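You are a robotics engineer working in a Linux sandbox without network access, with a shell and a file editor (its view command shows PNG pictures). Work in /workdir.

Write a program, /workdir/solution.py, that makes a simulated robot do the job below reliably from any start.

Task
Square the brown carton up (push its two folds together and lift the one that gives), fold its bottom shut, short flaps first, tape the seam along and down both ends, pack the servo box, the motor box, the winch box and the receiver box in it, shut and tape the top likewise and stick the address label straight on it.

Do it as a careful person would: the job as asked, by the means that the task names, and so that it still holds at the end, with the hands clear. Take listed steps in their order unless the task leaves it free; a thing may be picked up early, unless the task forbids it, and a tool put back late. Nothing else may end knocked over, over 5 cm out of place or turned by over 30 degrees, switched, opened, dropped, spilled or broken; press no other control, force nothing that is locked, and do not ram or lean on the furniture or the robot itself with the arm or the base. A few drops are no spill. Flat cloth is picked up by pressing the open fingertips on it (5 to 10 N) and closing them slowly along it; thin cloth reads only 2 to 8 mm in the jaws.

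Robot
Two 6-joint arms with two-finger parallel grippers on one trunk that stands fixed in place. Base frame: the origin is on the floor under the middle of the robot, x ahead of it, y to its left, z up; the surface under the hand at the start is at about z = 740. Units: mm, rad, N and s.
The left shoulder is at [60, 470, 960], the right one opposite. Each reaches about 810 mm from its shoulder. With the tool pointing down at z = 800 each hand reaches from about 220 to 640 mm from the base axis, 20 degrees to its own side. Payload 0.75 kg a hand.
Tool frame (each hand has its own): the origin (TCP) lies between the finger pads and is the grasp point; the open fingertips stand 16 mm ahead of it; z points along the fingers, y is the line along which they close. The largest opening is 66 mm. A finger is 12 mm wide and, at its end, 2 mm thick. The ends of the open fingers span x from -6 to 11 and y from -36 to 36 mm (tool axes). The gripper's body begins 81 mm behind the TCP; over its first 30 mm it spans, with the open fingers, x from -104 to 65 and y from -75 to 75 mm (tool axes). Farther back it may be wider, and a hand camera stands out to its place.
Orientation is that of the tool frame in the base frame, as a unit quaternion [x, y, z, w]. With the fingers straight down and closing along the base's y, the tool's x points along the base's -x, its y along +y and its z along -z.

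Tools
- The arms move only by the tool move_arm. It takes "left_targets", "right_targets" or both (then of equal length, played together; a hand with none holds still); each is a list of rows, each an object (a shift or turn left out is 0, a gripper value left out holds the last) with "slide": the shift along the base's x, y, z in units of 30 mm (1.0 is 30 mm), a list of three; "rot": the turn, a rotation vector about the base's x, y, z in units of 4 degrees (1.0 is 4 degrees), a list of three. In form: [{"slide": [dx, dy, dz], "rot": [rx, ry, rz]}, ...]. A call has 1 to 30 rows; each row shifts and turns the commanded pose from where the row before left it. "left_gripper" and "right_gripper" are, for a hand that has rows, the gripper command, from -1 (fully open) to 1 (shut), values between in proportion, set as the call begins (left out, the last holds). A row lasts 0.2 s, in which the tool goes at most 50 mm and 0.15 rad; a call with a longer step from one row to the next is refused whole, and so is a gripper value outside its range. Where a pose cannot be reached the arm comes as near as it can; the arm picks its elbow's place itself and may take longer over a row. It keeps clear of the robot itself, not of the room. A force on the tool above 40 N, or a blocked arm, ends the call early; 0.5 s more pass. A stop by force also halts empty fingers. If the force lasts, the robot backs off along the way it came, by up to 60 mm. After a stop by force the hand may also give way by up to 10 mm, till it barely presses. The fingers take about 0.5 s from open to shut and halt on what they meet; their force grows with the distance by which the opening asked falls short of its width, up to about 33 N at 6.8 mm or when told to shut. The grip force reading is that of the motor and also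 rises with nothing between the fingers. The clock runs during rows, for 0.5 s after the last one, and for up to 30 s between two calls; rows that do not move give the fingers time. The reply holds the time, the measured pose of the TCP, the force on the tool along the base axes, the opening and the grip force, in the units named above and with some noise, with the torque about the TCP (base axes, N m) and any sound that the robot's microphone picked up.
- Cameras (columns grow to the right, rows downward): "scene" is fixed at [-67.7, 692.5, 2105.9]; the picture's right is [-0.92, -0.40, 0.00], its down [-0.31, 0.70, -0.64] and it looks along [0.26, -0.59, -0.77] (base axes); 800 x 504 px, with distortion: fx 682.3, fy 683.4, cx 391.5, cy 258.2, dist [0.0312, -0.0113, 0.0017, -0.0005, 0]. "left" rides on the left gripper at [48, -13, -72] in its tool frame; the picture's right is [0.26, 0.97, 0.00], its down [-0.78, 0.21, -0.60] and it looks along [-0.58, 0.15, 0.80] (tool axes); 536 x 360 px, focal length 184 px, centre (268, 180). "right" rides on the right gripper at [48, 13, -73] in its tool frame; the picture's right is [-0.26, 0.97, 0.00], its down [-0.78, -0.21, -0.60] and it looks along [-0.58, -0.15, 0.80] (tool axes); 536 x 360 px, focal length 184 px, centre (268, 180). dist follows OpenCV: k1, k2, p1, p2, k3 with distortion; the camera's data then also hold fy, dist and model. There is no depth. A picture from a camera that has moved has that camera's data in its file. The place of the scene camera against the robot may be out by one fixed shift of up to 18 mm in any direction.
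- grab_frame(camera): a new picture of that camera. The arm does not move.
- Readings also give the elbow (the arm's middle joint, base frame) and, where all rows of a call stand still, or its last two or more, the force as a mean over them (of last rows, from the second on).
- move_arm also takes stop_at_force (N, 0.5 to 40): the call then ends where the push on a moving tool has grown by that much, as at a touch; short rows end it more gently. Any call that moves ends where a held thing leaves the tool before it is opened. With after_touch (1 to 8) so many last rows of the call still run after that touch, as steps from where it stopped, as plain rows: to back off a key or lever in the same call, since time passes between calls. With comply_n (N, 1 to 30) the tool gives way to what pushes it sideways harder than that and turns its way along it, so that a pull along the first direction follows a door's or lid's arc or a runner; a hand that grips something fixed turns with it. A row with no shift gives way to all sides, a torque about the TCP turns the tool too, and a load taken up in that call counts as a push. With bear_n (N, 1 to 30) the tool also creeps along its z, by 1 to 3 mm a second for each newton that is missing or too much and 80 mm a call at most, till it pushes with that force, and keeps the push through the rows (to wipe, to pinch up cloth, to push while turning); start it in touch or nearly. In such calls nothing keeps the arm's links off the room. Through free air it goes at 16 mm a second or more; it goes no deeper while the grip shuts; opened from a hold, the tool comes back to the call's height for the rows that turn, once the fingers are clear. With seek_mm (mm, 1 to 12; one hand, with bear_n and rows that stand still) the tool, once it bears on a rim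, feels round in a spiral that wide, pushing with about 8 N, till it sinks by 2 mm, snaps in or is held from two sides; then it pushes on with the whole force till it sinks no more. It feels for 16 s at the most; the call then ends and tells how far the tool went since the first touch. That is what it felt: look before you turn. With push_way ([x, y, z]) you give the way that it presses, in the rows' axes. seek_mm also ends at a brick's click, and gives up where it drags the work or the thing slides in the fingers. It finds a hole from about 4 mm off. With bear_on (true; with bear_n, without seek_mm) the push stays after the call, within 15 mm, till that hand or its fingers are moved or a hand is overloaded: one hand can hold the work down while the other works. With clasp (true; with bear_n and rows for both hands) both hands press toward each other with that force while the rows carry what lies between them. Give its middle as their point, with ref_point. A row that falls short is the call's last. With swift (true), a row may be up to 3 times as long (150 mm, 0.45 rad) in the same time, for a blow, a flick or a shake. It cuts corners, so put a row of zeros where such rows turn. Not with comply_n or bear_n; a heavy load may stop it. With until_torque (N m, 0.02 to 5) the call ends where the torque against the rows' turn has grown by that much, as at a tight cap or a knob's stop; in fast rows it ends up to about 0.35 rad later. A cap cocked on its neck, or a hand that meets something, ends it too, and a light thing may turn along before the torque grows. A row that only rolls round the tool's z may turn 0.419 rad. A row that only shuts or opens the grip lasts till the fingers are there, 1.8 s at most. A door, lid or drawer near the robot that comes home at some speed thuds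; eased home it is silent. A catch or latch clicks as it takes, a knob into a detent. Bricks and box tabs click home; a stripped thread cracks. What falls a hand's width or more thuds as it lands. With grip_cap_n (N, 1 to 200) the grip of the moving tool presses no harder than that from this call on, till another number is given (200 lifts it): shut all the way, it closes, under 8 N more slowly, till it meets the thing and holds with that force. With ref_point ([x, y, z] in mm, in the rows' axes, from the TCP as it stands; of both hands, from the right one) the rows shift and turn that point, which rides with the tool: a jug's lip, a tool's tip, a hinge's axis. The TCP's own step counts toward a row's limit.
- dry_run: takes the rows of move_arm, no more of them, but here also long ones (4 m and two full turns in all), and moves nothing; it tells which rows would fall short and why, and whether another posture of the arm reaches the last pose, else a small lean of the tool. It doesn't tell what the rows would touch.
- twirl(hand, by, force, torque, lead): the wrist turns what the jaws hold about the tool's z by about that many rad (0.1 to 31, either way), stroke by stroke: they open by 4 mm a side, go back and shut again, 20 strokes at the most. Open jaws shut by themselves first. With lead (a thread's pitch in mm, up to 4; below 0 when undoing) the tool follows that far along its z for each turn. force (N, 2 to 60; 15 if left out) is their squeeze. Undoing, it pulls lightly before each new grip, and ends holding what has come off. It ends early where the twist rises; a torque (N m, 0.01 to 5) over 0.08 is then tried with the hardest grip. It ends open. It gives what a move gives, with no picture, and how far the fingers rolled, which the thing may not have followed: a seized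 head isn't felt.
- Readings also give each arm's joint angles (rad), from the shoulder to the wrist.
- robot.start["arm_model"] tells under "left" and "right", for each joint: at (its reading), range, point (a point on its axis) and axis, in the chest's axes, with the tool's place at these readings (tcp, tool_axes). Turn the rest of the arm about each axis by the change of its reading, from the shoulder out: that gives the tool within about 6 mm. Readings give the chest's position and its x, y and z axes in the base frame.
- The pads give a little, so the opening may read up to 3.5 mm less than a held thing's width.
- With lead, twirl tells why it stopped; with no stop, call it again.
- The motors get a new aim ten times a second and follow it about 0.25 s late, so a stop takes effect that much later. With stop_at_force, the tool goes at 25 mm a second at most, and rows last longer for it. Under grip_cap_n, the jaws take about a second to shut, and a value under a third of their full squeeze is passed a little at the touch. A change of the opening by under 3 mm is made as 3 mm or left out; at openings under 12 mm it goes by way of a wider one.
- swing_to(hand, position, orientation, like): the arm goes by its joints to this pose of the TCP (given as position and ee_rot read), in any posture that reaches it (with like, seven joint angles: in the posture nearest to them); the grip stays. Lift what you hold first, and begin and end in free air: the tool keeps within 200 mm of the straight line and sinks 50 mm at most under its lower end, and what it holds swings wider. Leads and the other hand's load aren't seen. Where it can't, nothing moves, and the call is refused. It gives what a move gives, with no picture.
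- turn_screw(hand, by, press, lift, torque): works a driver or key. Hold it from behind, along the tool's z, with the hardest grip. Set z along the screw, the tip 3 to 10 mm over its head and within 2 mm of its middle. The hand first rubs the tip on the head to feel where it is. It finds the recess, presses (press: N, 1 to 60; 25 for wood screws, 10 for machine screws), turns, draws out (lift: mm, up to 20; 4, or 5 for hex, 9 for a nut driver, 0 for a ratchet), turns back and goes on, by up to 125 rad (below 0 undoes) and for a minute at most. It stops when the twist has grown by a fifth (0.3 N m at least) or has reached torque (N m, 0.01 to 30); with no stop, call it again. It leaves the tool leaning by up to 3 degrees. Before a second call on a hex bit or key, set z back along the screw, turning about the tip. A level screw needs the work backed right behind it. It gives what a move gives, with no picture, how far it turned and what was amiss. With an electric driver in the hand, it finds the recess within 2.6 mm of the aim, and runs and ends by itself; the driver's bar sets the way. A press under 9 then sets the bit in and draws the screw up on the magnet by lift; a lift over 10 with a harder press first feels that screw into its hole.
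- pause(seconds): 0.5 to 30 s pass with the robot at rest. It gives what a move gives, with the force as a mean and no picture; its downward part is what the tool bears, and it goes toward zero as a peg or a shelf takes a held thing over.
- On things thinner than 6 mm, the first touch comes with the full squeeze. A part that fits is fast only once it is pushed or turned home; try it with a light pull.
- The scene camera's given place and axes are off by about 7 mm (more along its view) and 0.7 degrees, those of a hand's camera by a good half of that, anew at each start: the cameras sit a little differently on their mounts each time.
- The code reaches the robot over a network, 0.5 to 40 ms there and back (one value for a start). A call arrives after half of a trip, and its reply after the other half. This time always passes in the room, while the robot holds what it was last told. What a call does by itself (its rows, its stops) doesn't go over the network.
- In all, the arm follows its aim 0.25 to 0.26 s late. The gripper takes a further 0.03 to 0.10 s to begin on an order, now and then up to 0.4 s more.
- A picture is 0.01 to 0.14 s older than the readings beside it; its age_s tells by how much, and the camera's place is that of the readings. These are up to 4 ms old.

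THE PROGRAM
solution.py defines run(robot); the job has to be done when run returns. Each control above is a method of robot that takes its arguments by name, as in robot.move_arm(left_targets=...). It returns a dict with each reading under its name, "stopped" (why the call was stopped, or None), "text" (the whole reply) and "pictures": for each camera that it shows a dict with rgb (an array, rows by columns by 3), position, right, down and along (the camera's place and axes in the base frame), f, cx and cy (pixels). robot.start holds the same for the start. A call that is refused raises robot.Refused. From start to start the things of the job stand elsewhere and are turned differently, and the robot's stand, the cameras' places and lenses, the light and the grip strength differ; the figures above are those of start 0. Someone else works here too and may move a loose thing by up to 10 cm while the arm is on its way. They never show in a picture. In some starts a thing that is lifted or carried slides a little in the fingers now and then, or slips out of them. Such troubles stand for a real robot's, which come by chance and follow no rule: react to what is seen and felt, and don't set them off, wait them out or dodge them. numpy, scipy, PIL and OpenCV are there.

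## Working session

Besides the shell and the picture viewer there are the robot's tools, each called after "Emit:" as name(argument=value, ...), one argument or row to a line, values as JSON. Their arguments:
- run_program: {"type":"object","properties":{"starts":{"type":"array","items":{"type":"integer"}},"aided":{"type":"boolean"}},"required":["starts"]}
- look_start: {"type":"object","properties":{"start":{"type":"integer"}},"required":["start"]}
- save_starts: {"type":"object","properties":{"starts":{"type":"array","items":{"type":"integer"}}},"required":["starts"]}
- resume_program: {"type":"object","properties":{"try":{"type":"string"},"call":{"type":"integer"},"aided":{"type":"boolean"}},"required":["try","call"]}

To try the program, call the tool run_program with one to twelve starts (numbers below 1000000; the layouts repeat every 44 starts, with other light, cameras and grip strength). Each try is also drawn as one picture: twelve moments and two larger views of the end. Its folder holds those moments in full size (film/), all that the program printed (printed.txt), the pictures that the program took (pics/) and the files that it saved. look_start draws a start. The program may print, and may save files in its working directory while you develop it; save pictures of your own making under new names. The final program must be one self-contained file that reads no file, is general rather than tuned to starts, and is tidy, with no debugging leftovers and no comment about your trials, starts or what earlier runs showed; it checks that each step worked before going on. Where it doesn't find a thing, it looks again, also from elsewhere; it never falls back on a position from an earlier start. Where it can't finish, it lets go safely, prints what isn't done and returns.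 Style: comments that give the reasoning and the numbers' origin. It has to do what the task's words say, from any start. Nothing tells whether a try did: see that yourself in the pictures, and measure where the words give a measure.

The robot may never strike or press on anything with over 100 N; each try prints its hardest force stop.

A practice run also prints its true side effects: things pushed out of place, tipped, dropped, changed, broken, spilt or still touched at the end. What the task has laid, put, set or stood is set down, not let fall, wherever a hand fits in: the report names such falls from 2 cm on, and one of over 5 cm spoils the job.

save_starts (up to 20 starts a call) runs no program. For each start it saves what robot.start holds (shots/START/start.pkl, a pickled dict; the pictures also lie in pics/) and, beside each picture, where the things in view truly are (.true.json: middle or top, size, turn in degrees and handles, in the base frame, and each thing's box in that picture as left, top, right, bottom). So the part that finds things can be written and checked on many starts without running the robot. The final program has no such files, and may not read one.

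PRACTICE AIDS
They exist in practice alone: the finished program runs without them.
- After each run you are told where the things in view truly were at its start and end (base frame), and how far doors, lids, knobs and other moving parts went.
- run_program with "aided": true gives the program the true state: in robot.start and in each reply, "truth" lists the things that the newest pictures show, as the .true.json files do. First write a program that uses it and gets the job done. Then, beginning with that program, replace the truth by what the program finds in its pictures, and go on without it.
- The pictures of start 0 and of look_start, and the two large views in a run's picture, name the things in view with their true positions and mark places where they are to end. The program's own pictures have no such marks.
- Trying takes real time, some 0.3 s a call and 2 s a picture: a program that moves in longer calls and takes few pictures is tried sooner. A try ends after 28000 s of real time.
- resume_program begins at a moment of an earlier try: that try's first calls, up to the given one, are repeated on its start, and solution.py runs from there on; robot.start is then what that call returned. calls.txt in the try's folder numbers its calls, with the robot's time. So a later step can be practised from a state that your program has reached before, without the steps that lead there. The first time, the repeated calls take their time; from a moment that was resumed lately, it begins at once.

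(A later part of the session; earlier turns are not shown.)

```bash
cd /workdir && ls && wc -l src/*.py
```

```text
am.pkl
am.py
am2.pkl
am2.py
am3.py
cl.py
ed.py
g1.py
g2.py
g3.py
lay.py
lg.py
m5.py
m7.py
mk.sh
mock.py
mont.py
offs.pkl
old
pics
poses.pkl
runs
short.sh
shots
solution.py
src
start0
survey.pkl
t1.py
t10.py
t2.py
t3.py
t4.py
t5.py
t6.py
t7.py
t8.py
t9.py
v
vw.py
zoom.py
    34 src/dv.py
   178 src/lib.py
   190 src/p1_geom.py
   221 src/p2_arm.py
   135 src/p3_room.py
   188 src/p4_plan.py
   333 src/p5_eye.py
   196 src/p6_things.py
   270 src/p7_know.py
   896 src/p8_steps.py
   151 src/p9_run.py
    19 src/vis0.py
  2811 total
```

View /workdir/v/a.png

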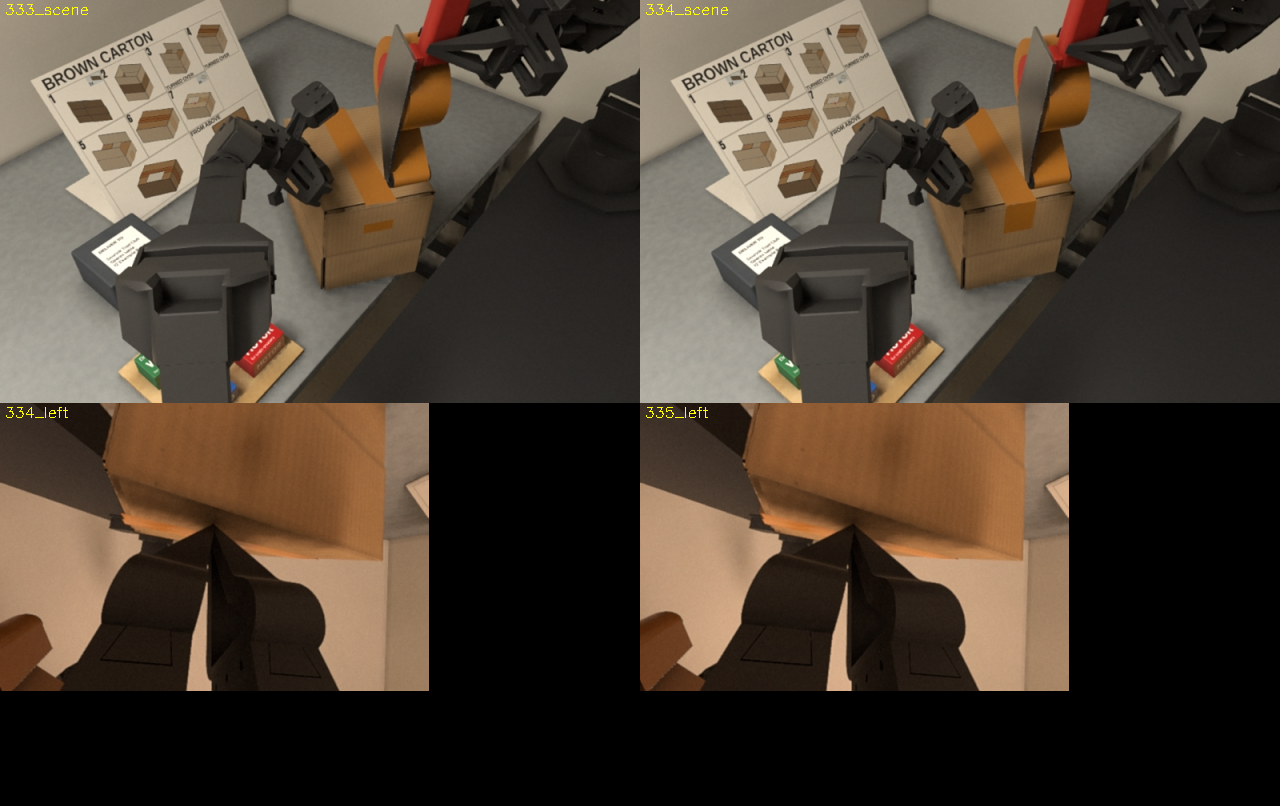

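```bash
cd /workdir && sed -n 1,450p src/p8_steps.py
```

```text
# ---------------------------------------------------------------- places for the work

TURNING_YAW = 10 * RAD       # its ends then point at the two hands
WORK_YAW = 52 * RAD          # the left hand can then hold the carton while the gun goes down either end
PACKING_YAW = 85 * RAD


def work_place(job):
    """Where the carton is shut: as near to the left arm as board and feeder allow.

    It keeps about as far from the table's edge as the board does, 30 mm from the robot's stand, and
    with its flaps within the right arm's reach. The hand must fit beside the gun.
    """
    room, (x, y, _) = Blocks(job.room(without=GOODS)), job.home['board'].p
    x = np.clip(x + 5, 352, 425)
    for y in np.arange(min(y - 200, max(-140, job.home['tape gun'].p[1] + 270)), -400, -5):
        K = Carton.standing((x, y), WORK_YAW, 'bottom').rim
        outline = [(*K([u * 124, v * 87, 0])[:2], z, 0) for u in (-1, 0, 1) for v in (-1, 0, 1) for z in (TABLE + 5, TABLE + 70)]
        if room.clearance(np.array(outline)) > 22:
            return vec(x, y)
    raise Trouble('there is no free place for the carton')


def tipping_place(job):
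    """Unsquared, the carton is 300 mm long."""
    x, y = work_place(job)
    return vec(x, min(y, job.places['board'].p[1] - 290))


def turning_place(job):
    """With its ends toward the two arms, the carton keeps 40 mm from the board and leaves the hand room by the gun."""
    return vec(job.home['board'].p[0] + 40, min(job.places['board'].p[1] - 272, max(-115, job.places['tape gun'].p[1] + 300)))


def packing_place(job):
    """Side on and well to the right of the board, so that a box can be put down between the two."""
    return vec(min(job.home['board'].p[0] + 5, 430), max(job.places['tape gun'].p[1] + 205, min(job.places['board'].p[1] - 420, -255)))


# ---------------------------------------------------------------- squaring the carton up

def under_fold(angle, lead, below):
    """A finger's place (y, z) under the right fold, which turns about the front wall's edge."""
    return -LONG / 2 + lead - WIDE * np.cos(angle * RAD), WIDE * np.sin(angle * RAD) - below


def stand_at_folds(job, plans, places, enough):
    """Brings a hand to each fold, at the best of these places along them.

    The left fingertips stand on the table, or the carton would slip under them.
    """
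    both = max(possible(plans, places), key=lambda both: min(enough, both[0].room, both[1].room))
    stop, path = job.confirm('carton', *map(job.enter, both))
    job.body.move({job.left: stop[1:], job.right: path[1:2]}, step=10)
    job.body.move({job.left: stop[1:], job.right: path[1:2]})
    return job.touch(job.left), path


@patient
def crack_carton(job, force, skew):
    """Pushes the flat carton's folds together and lifts the right one till the walls have given.

    The push opens it only by the 3 mm that its line lies above the lower creases. So the fingers
    stand upright, where they meet both layers, and rock through that.
    """
    body, left, right = job.body, job.left, job.right
    C = job.carton.pose
    way = C.R[:, 1]
    body.hands({left: 0, right: 0})
    # Angle of the walls, lean of the tool and push in N.
    steps = ((1.2, -2, force), (7, 6, force), (16, 8, 0.6 * force), (29, 8, 6), (42, 8, 2), (55, 8, 2))
    ajar = job.carton.shear / RAD - 2
    risen = Carton(C, 52 * RAD).blocks()

    def plans(x):
        stops = [[placed(TIP, R, C([x, y, z])) for y, z in ((132, 35), (130, 5))]
                 for R in leans((-60, -75, -90), (12, 18, 24), (0, 150, 180, 210), C.R)]
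        pushes = [[placed(TIP, C.R @ rx((across + skew) * RAD) @ ry(along * RAD) @ DOWN @ rz(roll),
                          C([np.clip(x, -34, 34), y, z]))
                   for across, (y, z) in [(-2, (-304, 30)), (-2, (-303, 5))]
                   + [(across, under_fold(max(a, ajar), 4, 1.5 + a / 6)) for a, across, _ in steps]]
                  for along in (0, -15, 15) for roll in (0, np.pi)]
        return job.plan(left, stops, job.room() + risen), job.plan(right, pushes)

    stop, path = stand_at_folds(job, plans, (-34, 0, -64, 34), 8)
    lift = Z * (job.touch(right).p[2] - path[1].p[2] + 5)
    pushes = [right.braced(pose.shifted(lift), way * s[2]) for pose, s in zip(path[2:], steps)]
    # The left arm is not led, and soon left alone: stretched out, it would read its own friction as a force of 25 N.
    body.move({left: [left.braced(stop, -way * s[2], standing=True) for s in steps[:3]], right: pushes[:3]},
              press=body.arms, unled=[left], step=4)
    body.move({right: pushes[3:]}, press=[right], step=5)
    body.go(right, *[pose.shifted(-way * 4) for pose in path[6:3:-1]], path[1].shifted(Z * 25), path[0].shifted(Z * 40), step=10)
    retreat(body, left, way * 14 + Z * 4, -90 * stop.R[:, 2])
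    job.carton = job.carton.sheared(12 * RAD)


@patient
def open_carton(job):
    """Lifts the right fold of the cracked carton up and over, well past square."""
    body, left, right = job.body, job.left, job.right
    C, shear = job.carton.pose, job.carton.shear / RAD
    body.hands({left: 0, right: OPEN})
    first = under_fold(shear, -16, min(10, 3 * shear - 4))
    rise = [under_fold(a, 14, min(14, a)) for a in np.linspace(shear, 70, 7)]
    # Creases spring back to 0.4 of their largest fold. On the way over, the carton is slid to the
    # right, to keep its left wall off the goods.
    over = [under_fold(a, slid - CARD / np.sin(a * RAD) + 18 / np.tan(a * RAD), below)
            for a, slid, below in ((90, 11, 14), (98, 8, 15), (108, 5, 16), (134, -35, 10),
                                   (120, -35, 18), (105, -35, 16), (92, -35, 12), (90, -36, 2))]
    risen = Carton(C, 88 * RAD).blocks()

    def plans(x):
        stops = [[placed(TIP, R, C([x, y, z])) for y, z in ((134, 35), (130, 7))]
                 for R in leans((-75, -90, -105), (30, 35, 42), (30, 120, 150, 180, 210), C.R)]
        pushes = [[placed(TIP - Y * OPEN / 2 * np.sign(R[1, 1]), R, C([np.clip(x, -34, 34), y, z]))
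                   for y, z in [np.add(first, (-3, 35)), first] + rise + over]
                  for R in (C.R @ rx(20 * RAD) @ ry(along * RAD) @ DOWN @ rz(roll)
                            for along in (0, -15, 15, -28) for roll in (0, np.pi))]
        return job.plan(left, stops, job.room() + risen), job.plan(right, pushes)

    stop, path = stand_at_folds(job, plans, (-34, 0, 34, -64, 64, -74), 10)
    body.push(right, path[2:10], step=6)
    # The other finger now presses on top, so that the table's friction can take the left hand's place.
    job.touch(right)
    job.bear(right, 16)
    retreat(body, left, -50 * stop.R[:, 2], C.R @ vec(0, 120, 130))
    body.push(right, path[10:12], step=7, bear_n=10, push_way=[0, 0, -1])
    body.push(right, path[12:13], step=7)
    body.push(right, path[13:15], step=7)
    body.push(right, path[15:], step=3)
    job.lift_off(right, C.R @ vec(0, -14, -20))
    retreat(body, right, Z * 60)
    job.carton = job.carton.sheared(77 * RAD).moved(Pose(-52 * C.R[:, 1]))


def tumbled(carton, edge, away, place, yaw, steps):
    """The carton as it tips `away` over an edge on the table, while it is dragged to a place and yaw.

    A step is the angle that it has tipped by, the part of the drag that is done, and the edge's height.
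    """
    def moved(shift, angle, part, lift=0):
        R = rz(part * carton.swing_to(yaw)) @ turn(np.cross(Z, away) * angle * RAD)
        return carton.moved(placed(edge, R, edge + part * shift + Z * lift))

    shift = np.r_[place - moved(0, 90, 1).middle[:2], 0]
    return [moved(shift, *step) for step in steps]


def pinch_flaps(job, *arms):
    """A flap between the shut jaws reads 2 mm."""
    job.body.hands({arm: 0 for arm in arms})
    if min(arm.width for arm in arms) < 1:
        raise Trouble('a flap is not in the jaws')


def leave_flaps(job, *arms):
    job.body.hands({arm: 50 for arm in arms})
    for arm in arms:
        retreat(job.body, arm, -70 * arm.pose.R[:, 2])


@patient
def tip_up(job, end, place, yaw):
    """Takes the lying carton by the upper flap of that end, and stands it on the other end."""
    body, right = job.body, job.right
    carton = job.carton
    away = carton.pose.R[:, 0] * (1 if end == 'bottom' else -1)
    low = Pose(vec(*carton.middle[:2], TABLE), frame(Z, x=away))
    edge = low([HIGH / 2 + (FLAP if end == 'bottom' else CARD), 0, 0])
    # At about 55 degrees the edge is right under the hand and would jam if it dragged, so there it is lifted.
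    way = tumbled(carton, edge, low.R[:, 0], place, yaw,
                  ((25, 0.05), (38, 0.3, 6), (50, 0.75, 14), (55, 1, 14), (58, 1, 2), (70, 1, 1), (80, 1), (90, 1)))
    # The flap is taken in line with the carton's weight. It is bent up, as the hand cannot lie level.
    crease = low @ Pose((-HIGH / 2, 0, WIDE * np.sin(carton.shear) + CARD / 2))
    paths = []
    for R in leans((0, 15, 30, 45, -15, -30), [90], (90, 270)):
        grip = Pose((-60, 0, 0), R)
        first = crease @ Pose(R=ry(27 * RAD)) @ grip
        paths.append([(first @ Pose((0, 0, -50))).shifted(-Z * 14), first.shifted(-Z * 14), first]
                     + [step.pose @ carton.pose.inv() @ crease @ grip for step in way])
    body.hands({right: 60})
    path, = job.confirm('carton', job.reach(right, paths))
    body.go(right, path[1], step=10, within=2)
    body.go(right, path[2], step=4, grips={right: 0}, rest=2)
    pinch_flaps(job, right)
    job.carton = Carton.standing(place, way[-1].yaw, end, job.carton.shear, carton.folds)
    body.carry(right, path[3:], within=None, step=12)
    leave_flaps(job, right)


def sliding(carton, place, yaw, shear):
    """The standing carton on its way to a place, yaw and shear."""
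    middle, shift = carton.middle, np.r_[place - carton.middle[:2], 0]
    return [carton.sheared(carton.shear + t * (shear - carton.shear))
            .moved(placed(middle, rz(t * carton.swing_to(yaw)), middle + t * shift)) for t in (0, 0.33, 0.67, 1)]


def flap_paths(way, flap, spot, skews, bends=(0,)):
    """A hand's ways on to a spot of an upright flap, which it may bend outward, and on with the cartons of `way`."""
    paths = []
    for bent, skew, face in product(bends, skews, (Z, -Z)):
        grip = Pose((*spot, 0), frame(rz(skew * RAD) @ -X, y=face))
        poses = [carton.folded({flap: -bent * RAD} if bent else {}).plate(flap) @ grip for carton in way]
        over = Pose(way[0].plate(flap)(grip.p), poses[0].R)
        paths.append([over @ Pose((0, 0, spot[0] - FLAP - 32)), over] + poses)
    return paths


@patient
def draw_square(job, place, yaw):
    """Each hand pinches a short flap toward a blunt corner; they draw the carton square, and to its place.

    The right hand then bends its flap in and keeps hold of it.
    """
    body, way = job.body, sliding(job.carton, place, yaw, 91 * RAD)
    near, far = job.carton.upper_flaps[:2]
    way += [way[-1].folded({far: a * RAD}) for a in (20, 40)]
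    body.hands({job.left: OPEN, job.right: 50})
    # The right hand passes between the long flaps only with its camera on the near side. The left cannot reach that far upright.
    right, left = job.confirm('carton', job.reach(job.right, flap_paths(way, far, (68, -30), (10, 4))[::2]),
                              job.reach(job.left, flap_paths(way[:4], near, (48, -46), (0, -12, 12), (22, 33, 44))))
    body.go(job.right, right[1], step=12, within=2.5)
    body.go(job.left, left[1], step=12, within=3)
    body.move({job.left: left[2:3], job.right: right[2:3]}, step=7, grips=dict.fromkeys(body.arms, 0), rest=2)
    pinch_flaps(job, *body.arms)
    job.carton = way[3]
    body.move({job.left: left[3:], job.right: right[3:6]}, step=6)
    body.move({job.left: left[-1:], job.right: right[5:]}, step=7)
    # The left flap keeps half of the bend that it was taken with.
    job.carton = way[-1].folded({near: np.arcsin(job.carton.plate(near).R[:, 2] @ left[-1].R[:, 2]) / -2})
    leave_flaps(job, job.left)
    return right[-2]


@patient
def crease_short(job):
    """The left hand pushes its short flap right in, in line with the right hand's hold."""
    K, flap = job.carton.rim, job.carton.upper_flaps[0]
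    job.body.hands({job.left: 0})
    push, = job.confirm('carton', short_push(job, K.local(job.right.pose.p)[1]))
    job.body.push(job.left, push[1:], step=7)
    leave_short(job)
    job.carton = job.carton.folded({flap: SPRUNG})


def square_up(job, place, yaw):
    """The carton would spring back at the next touch. Short flaps that lean in between the long ones keep it square."""
    eased = draw_square(job, place, yaw)
    job.find('carton', [job.left])
    crease_short(job)
    job.body.go(job.right, eased, step=7)
    leave_flaps(job, job.right)
    job.carton = job.carton.folded({job.carton.upper_flaps[1]: 25 * RAD})


@patient
def shift_carton(job, place, yaw):
    """Slides the open, standing carton to a place, by a flap."""
    carton, right = job.carton, job.right
    # The flap has about 3 degrees of play in the jaws.
    way = sliding(carton, place, yaw + np.clip(carton.swing_to(yaw), -3 * RAD, 3 * RAD), carton.shear)
    job.body.hands({right: 44})
    path, = job.confirm('carton', job.reach(right, [path for flap in carton.upper_flaps if carton.fold(flap) < 35
                                                    for path in flap_paths(way, flap, (60, 0), (0, -20, 20, -40, 40))]))
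    job.body.go(right, path[1], step=12, within=2)
    pinch_flaps(job, right)
    job.carton = way[-1]
    job.body.carry(right, path[3:], step=12)
    leave_flaps(job, right)


# ---------------------------------------------------------------- folding an end shut

def on_short(side, angle, reach, along, off=3.0):
    """A point `off` outside a short flap that is folded by `angle`, in the rim's frame."""
    c, s = np.cos(angle * RAD), np.sin(angle * RAD)
    return vec(side * (LONG / 2 - reach * s + off * c), along, -CARD + reach * c + off * s)


def on_long(side, angle, reach, along, off=3.0):
    c, s = np.cos(angle * RAD), np.sin(angle * RAD)
    return vec(along, side * (WIDE / 2 - reach * s + off * c), reach * c + off * s)


SPRUNG = 52 * RAD      # where a flap comes to rest that was folded right in


def folding(job, flap):
    """A flap's angles, from where it is to right in."""
    return np.linspace(min(job.carton.fold(flap), 60), 91, 7)


def short_push(job, line):
    """Brings the left hand before the short flap on its side, to push it in along a line of the rim's frame."""
    K, shorts = job.carton.rim, job.carton.upper_flaps[:2]
    angles = folding(job, shorts[0])
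    points = [on_short(-1, angles[0], 64, line, 45)] + [on_short(-1, a, 64 - a / 7, line) for a in angles]
    return job.reach(job.left, [[placed(TIP, R, K(point)) for point in points]
                                for R in leans((0, -12, -25), (45, 55, 65, 72), (0, 90, 180, 270), K.R)],
                     job.room() + job.carton.blocks(shorts))


def leave_short(job):
    K = job.carton.rim
    retreat(job.body, job.left, K.R @ vec(-15, 0, 20), K.R @ vec(-90, 0, 40), step=14)


@patient
def fold_shorts(job):
    """Pushes the short flaps against each other, and leaves the right jaws as a wedge between their edges.

    Every flap springs back when let go, and the carton slides at a touch. So each push has a
    counter-push, and each flap is held till the next one lies on it.
    """
    body, left, right = job.body, job.left, job.right
    shorts = job.carton.upper_flaps[:2]
    angles = folding(job, shorts[1])
    body.hands({left: 0, right: OPEN})
    line = -9      # as far from the first long flap as the hand's camera allows

    def pose(point, finger=0, tilt=0):
        K = job.carton.rim
        return placed(TIP - Y * finger, K.R @ rx(tilt * RAD) @ frame(-Z, x=-Y), K(point))

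    paths = [[pose(on_short(1, a, reach, line, off), 34, tilt * max(0, 1 - a / 60))
              for a, reach, off in [(angles[0], 110, 30), (angles[0], 68, 30)] + [(a, 68 + a / 15, 3) for a in angles]]
             for tilt in (0, 15, 25)]
    wedge, push = job.confirm('carton', job.reach(right, paths), short_push(job, line))
    body.go(right, wedge[1], step=12, within=2)
    body.move({left: push[1:], right: wedge[2:]}, step=7)
    job.carton = job.carton.folded({flap: np.pi / 2 for flap in shorts})
    # The weaker flap has given first, and the carton has slid that way.
    match = job.track('carton', job.glance('carton'))
    x, _, z = job.carton.rim.local(left.pose(TIP))
    if match.refuted or not -100 < x < -40 or z > 16:
        raise Trouble('the carton has slid from under the fingers')
    body.go(right, *[pose((x, line, z)) for x, z in ((2, -6), (0, -15), (0, -23))], step=5)
    leave_short(job)


@patient
def fold_first_long(job):
    """A push would only slide the carton, so the left hand takes the flap by its end, turns it in and keeps hold."""
    body, left, right = job.body, job.left, job.right
    flap = job.carton.upper_flaps[2]
    way = sliding(job.carton, work_place(job), WORK_YAW, job.carton.shear)
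    # From 38 degrees on it holds the short flaps, and the carton is drawn back to its place. At 68 the lower finger meets them.
    steps = [carton.rim @ Pose((0, WIDE / 2, 0), rx(max(a, carton.fold(flap)) * RAD))
             for carton, a in zip(way[:1] * 2 + way + way[-1:], (-30, 19, 38, 48, 58, 68, 38))]
    paths = []
    for slant, face in product((0, 12, 24, 36, -10), (Y, -Y)):
        grip = Pose((8 - LONG / 2, 0, 68), ry(slant * RAD) @ frame(X, y=face))
        paths.append([steps[0] @ grip @ Pose((0, 0, -48))] + [step @ grip for step in steps])
    body.hands({left: 36})
    path, = job.confirm('carton', job.reach(left, paths))
    body.go(left, path[1], step=8, within=2)
    pinch_flaps(job, left)
    body.push(left, path[2:4], step=7)
    if right.pose.p[2] < steps[0].p[2] + 20:
        body.go(right, right.pose.shifted(Z * 140), step=15, grips={right: 56})
    body.push(left, path[4:-1], step=7)
    job.carton = way[-1].folded({flap: 65 * RAD})
    return path[-1]


@patient
def fold_second_long(job):
    """The upper right finger folds the last flap and stays on it; the lower one backs the wall."""
    body, right = job.body, job.right
    K, flap = job.carton.rim, job.carton.upper_flaps[3]
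    angles, paths = folding(job, flap), []
    for R in leans((90, 105, 120), (35, 45), (90, 270), K.R):
        across = R[:, 1] * np.sign(R[2, 1]) * OPEN
        last = across @ K.R[:, 1] - CARD
        points = [on_long(-1, angles[0], 66, -45, 35)] + [on_long(-1, a, np.interp(a, (0, 91), (70, last)), -45) for a in angles]
        paths.append([placed(TIP, R, K(point) - across / 2) for point in points])
    body.hands({right: OPEN})
    path, = job.confirm('carton', job.reach(right, paths, job.room() + job.carton.blocks([flap])))
    body.push(right, path[1:5], step=7)
    body.push(right, path[5:], step=7)
    job.bear(right, 14)
    job.carton = job.carton.folded({flap: np.pi / 2})


@patient
def hold_seam(job):
    """One left finger folds the first long flap right down; the other lands on the second one."""
    body, left, right = job.body, job.left, job.right
    K, flap = job.carton.rim, job.carton.upper_flaps[2]
    angles, paths = folding(job, flap), []
    for R in leans((0, -12, -24), (35, 45, 55, 65), (0, 180), K.R):
        across = R[:, 1] * np.sign(R[:, 1] @ K.R[:, 1]) * 62
        x = -97 + across @ K.R[:, 0]
        points = [on_long(1, angles[0], 66, x, 24)] + [on_long(1, a, np.interp(a, (30, 91), (68, 56)), x, 5) for a in angles]
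        paths.append([placed(TIP, R, K(point) - across / 2) for point in points])
    body.hands({left: 60})
    hold, = job.confirm('carton', job.reach(left, paths, job.room() + job.carton.blocks([flap])))
    body.push(left, hold[1:], step=7)
    job.bear(left, 16)
    if right.bearing:
        job.lift_off(right, K.R[:, 1] * -14)
        retreat(body, right, K.R @ vec(30, -40, 80))
    job.carton = job.carton.folded({flap: np.pi / 2})


def fold_shut(job):
    """Short flaps first, then the long ones; the left hand stays on the seam."""
    def check(free, *least):
        job.find('carton', [free])
        if any(job.carton.fold(flap) < angle for flap, angle in zip(job.carton.upper_flaps[2:], least)):
            raise Trouble('a flap has not stayed down')

    first, second = job.carton.upper_flaps[2:]
    if max(job.carton.fold(first), job.carton.fold(second)) < 22:
        fold_shorts(job)
    if min(job.carton.fold(first), job.carton.fold(second)) < 80:
        eased = fold_first_long(job)
        check(job.right, 45)
        fold_second_long(job)
        job.body.go(job.left, eased, step=7)
        leave_flaps(job, job.left)
        job.carton = job.carton.folded({first: 36 * RAD})
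        check(job.left, 20, 75)
    hold_seam(job)
    check(job.right, 80, 80)


# ---------------------------------------------------------------- taping

ROLLER = vec(141.5, -50.5, 0)
GUN_BALLS = np.array([(x, -18, 0, 22) for x in (-135, -100, -65, -30)]
                     + [(40, 7, 0, 58), (100, -40, 0, 30), (135, -45, 0, 28)], float)
SLANT = 12
END, TOP = LONG / 2 + CARD + 12, 14.5      # where the roller's middle is when it touches an end wall or the top


def gun_grip(slant, cant=0):
    """At the root of the handle, next to the gun's weight. The fingers meet its lower edges, and it swivels about these.

    With the fingers slanted away from the roller, the wrist stays well bent along the seam.
    """
    return placed((2, 0, 12), rx(cant * RAD) @ ry(slant * RAD) @ DOWN @ rz(np.pi), (-47.5, -18.7, -14))


def gun_way(job, gun, held):
    """The ways up with the lying gun and down again; `held` is the hand's pose on the gun in the air.

    Lifted flat, the gun would swivel in the jaws under its weight. So it is first rolled on to its
    edge, with its nose on the table, which also sets the slant. The wrist is already turned over as
```

```bash
cd /workdir && cat solution.py
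```

```text
import sys; sys.path.insert(0,'/workdir/src')
from lib import *
def run(robot):
    job=restore_at(robot,'097/14',257); body,right=job.body,job.right; job.left.bearing=True
    gun=partial(aimed,job)
    def roll(way, force, *path, step=7):
        body.push(right, path, step=step, bear_n=force, push_way=(job.carton.rim.R @ way).tolist()); true_roller(job)
    right.goal=gun(30,-END-3,-2); true_roller(job)
    roll(X,5.5,*[gun(30,-END,-2)]*4)
    roll(X,5.5,*[gun(30,-END,-2)]*6)
    for z in (-10,-18,-26,-34): roll(X,5.5,gun(30,-END,z),step=3)
    for a in (40,48,54): roll(X,4,gun(a,-END,-34),step=5)
    right.lag=np.zeros(6); body.carry(right,[gun(55,-END-35,-41)],step=7,within=3); true_roller(job)
    body.carry(right,[gun(55,-END-40,40),gun(75,-END-40,110)],step=15); true_roller(job,('scene','left','right'))
```

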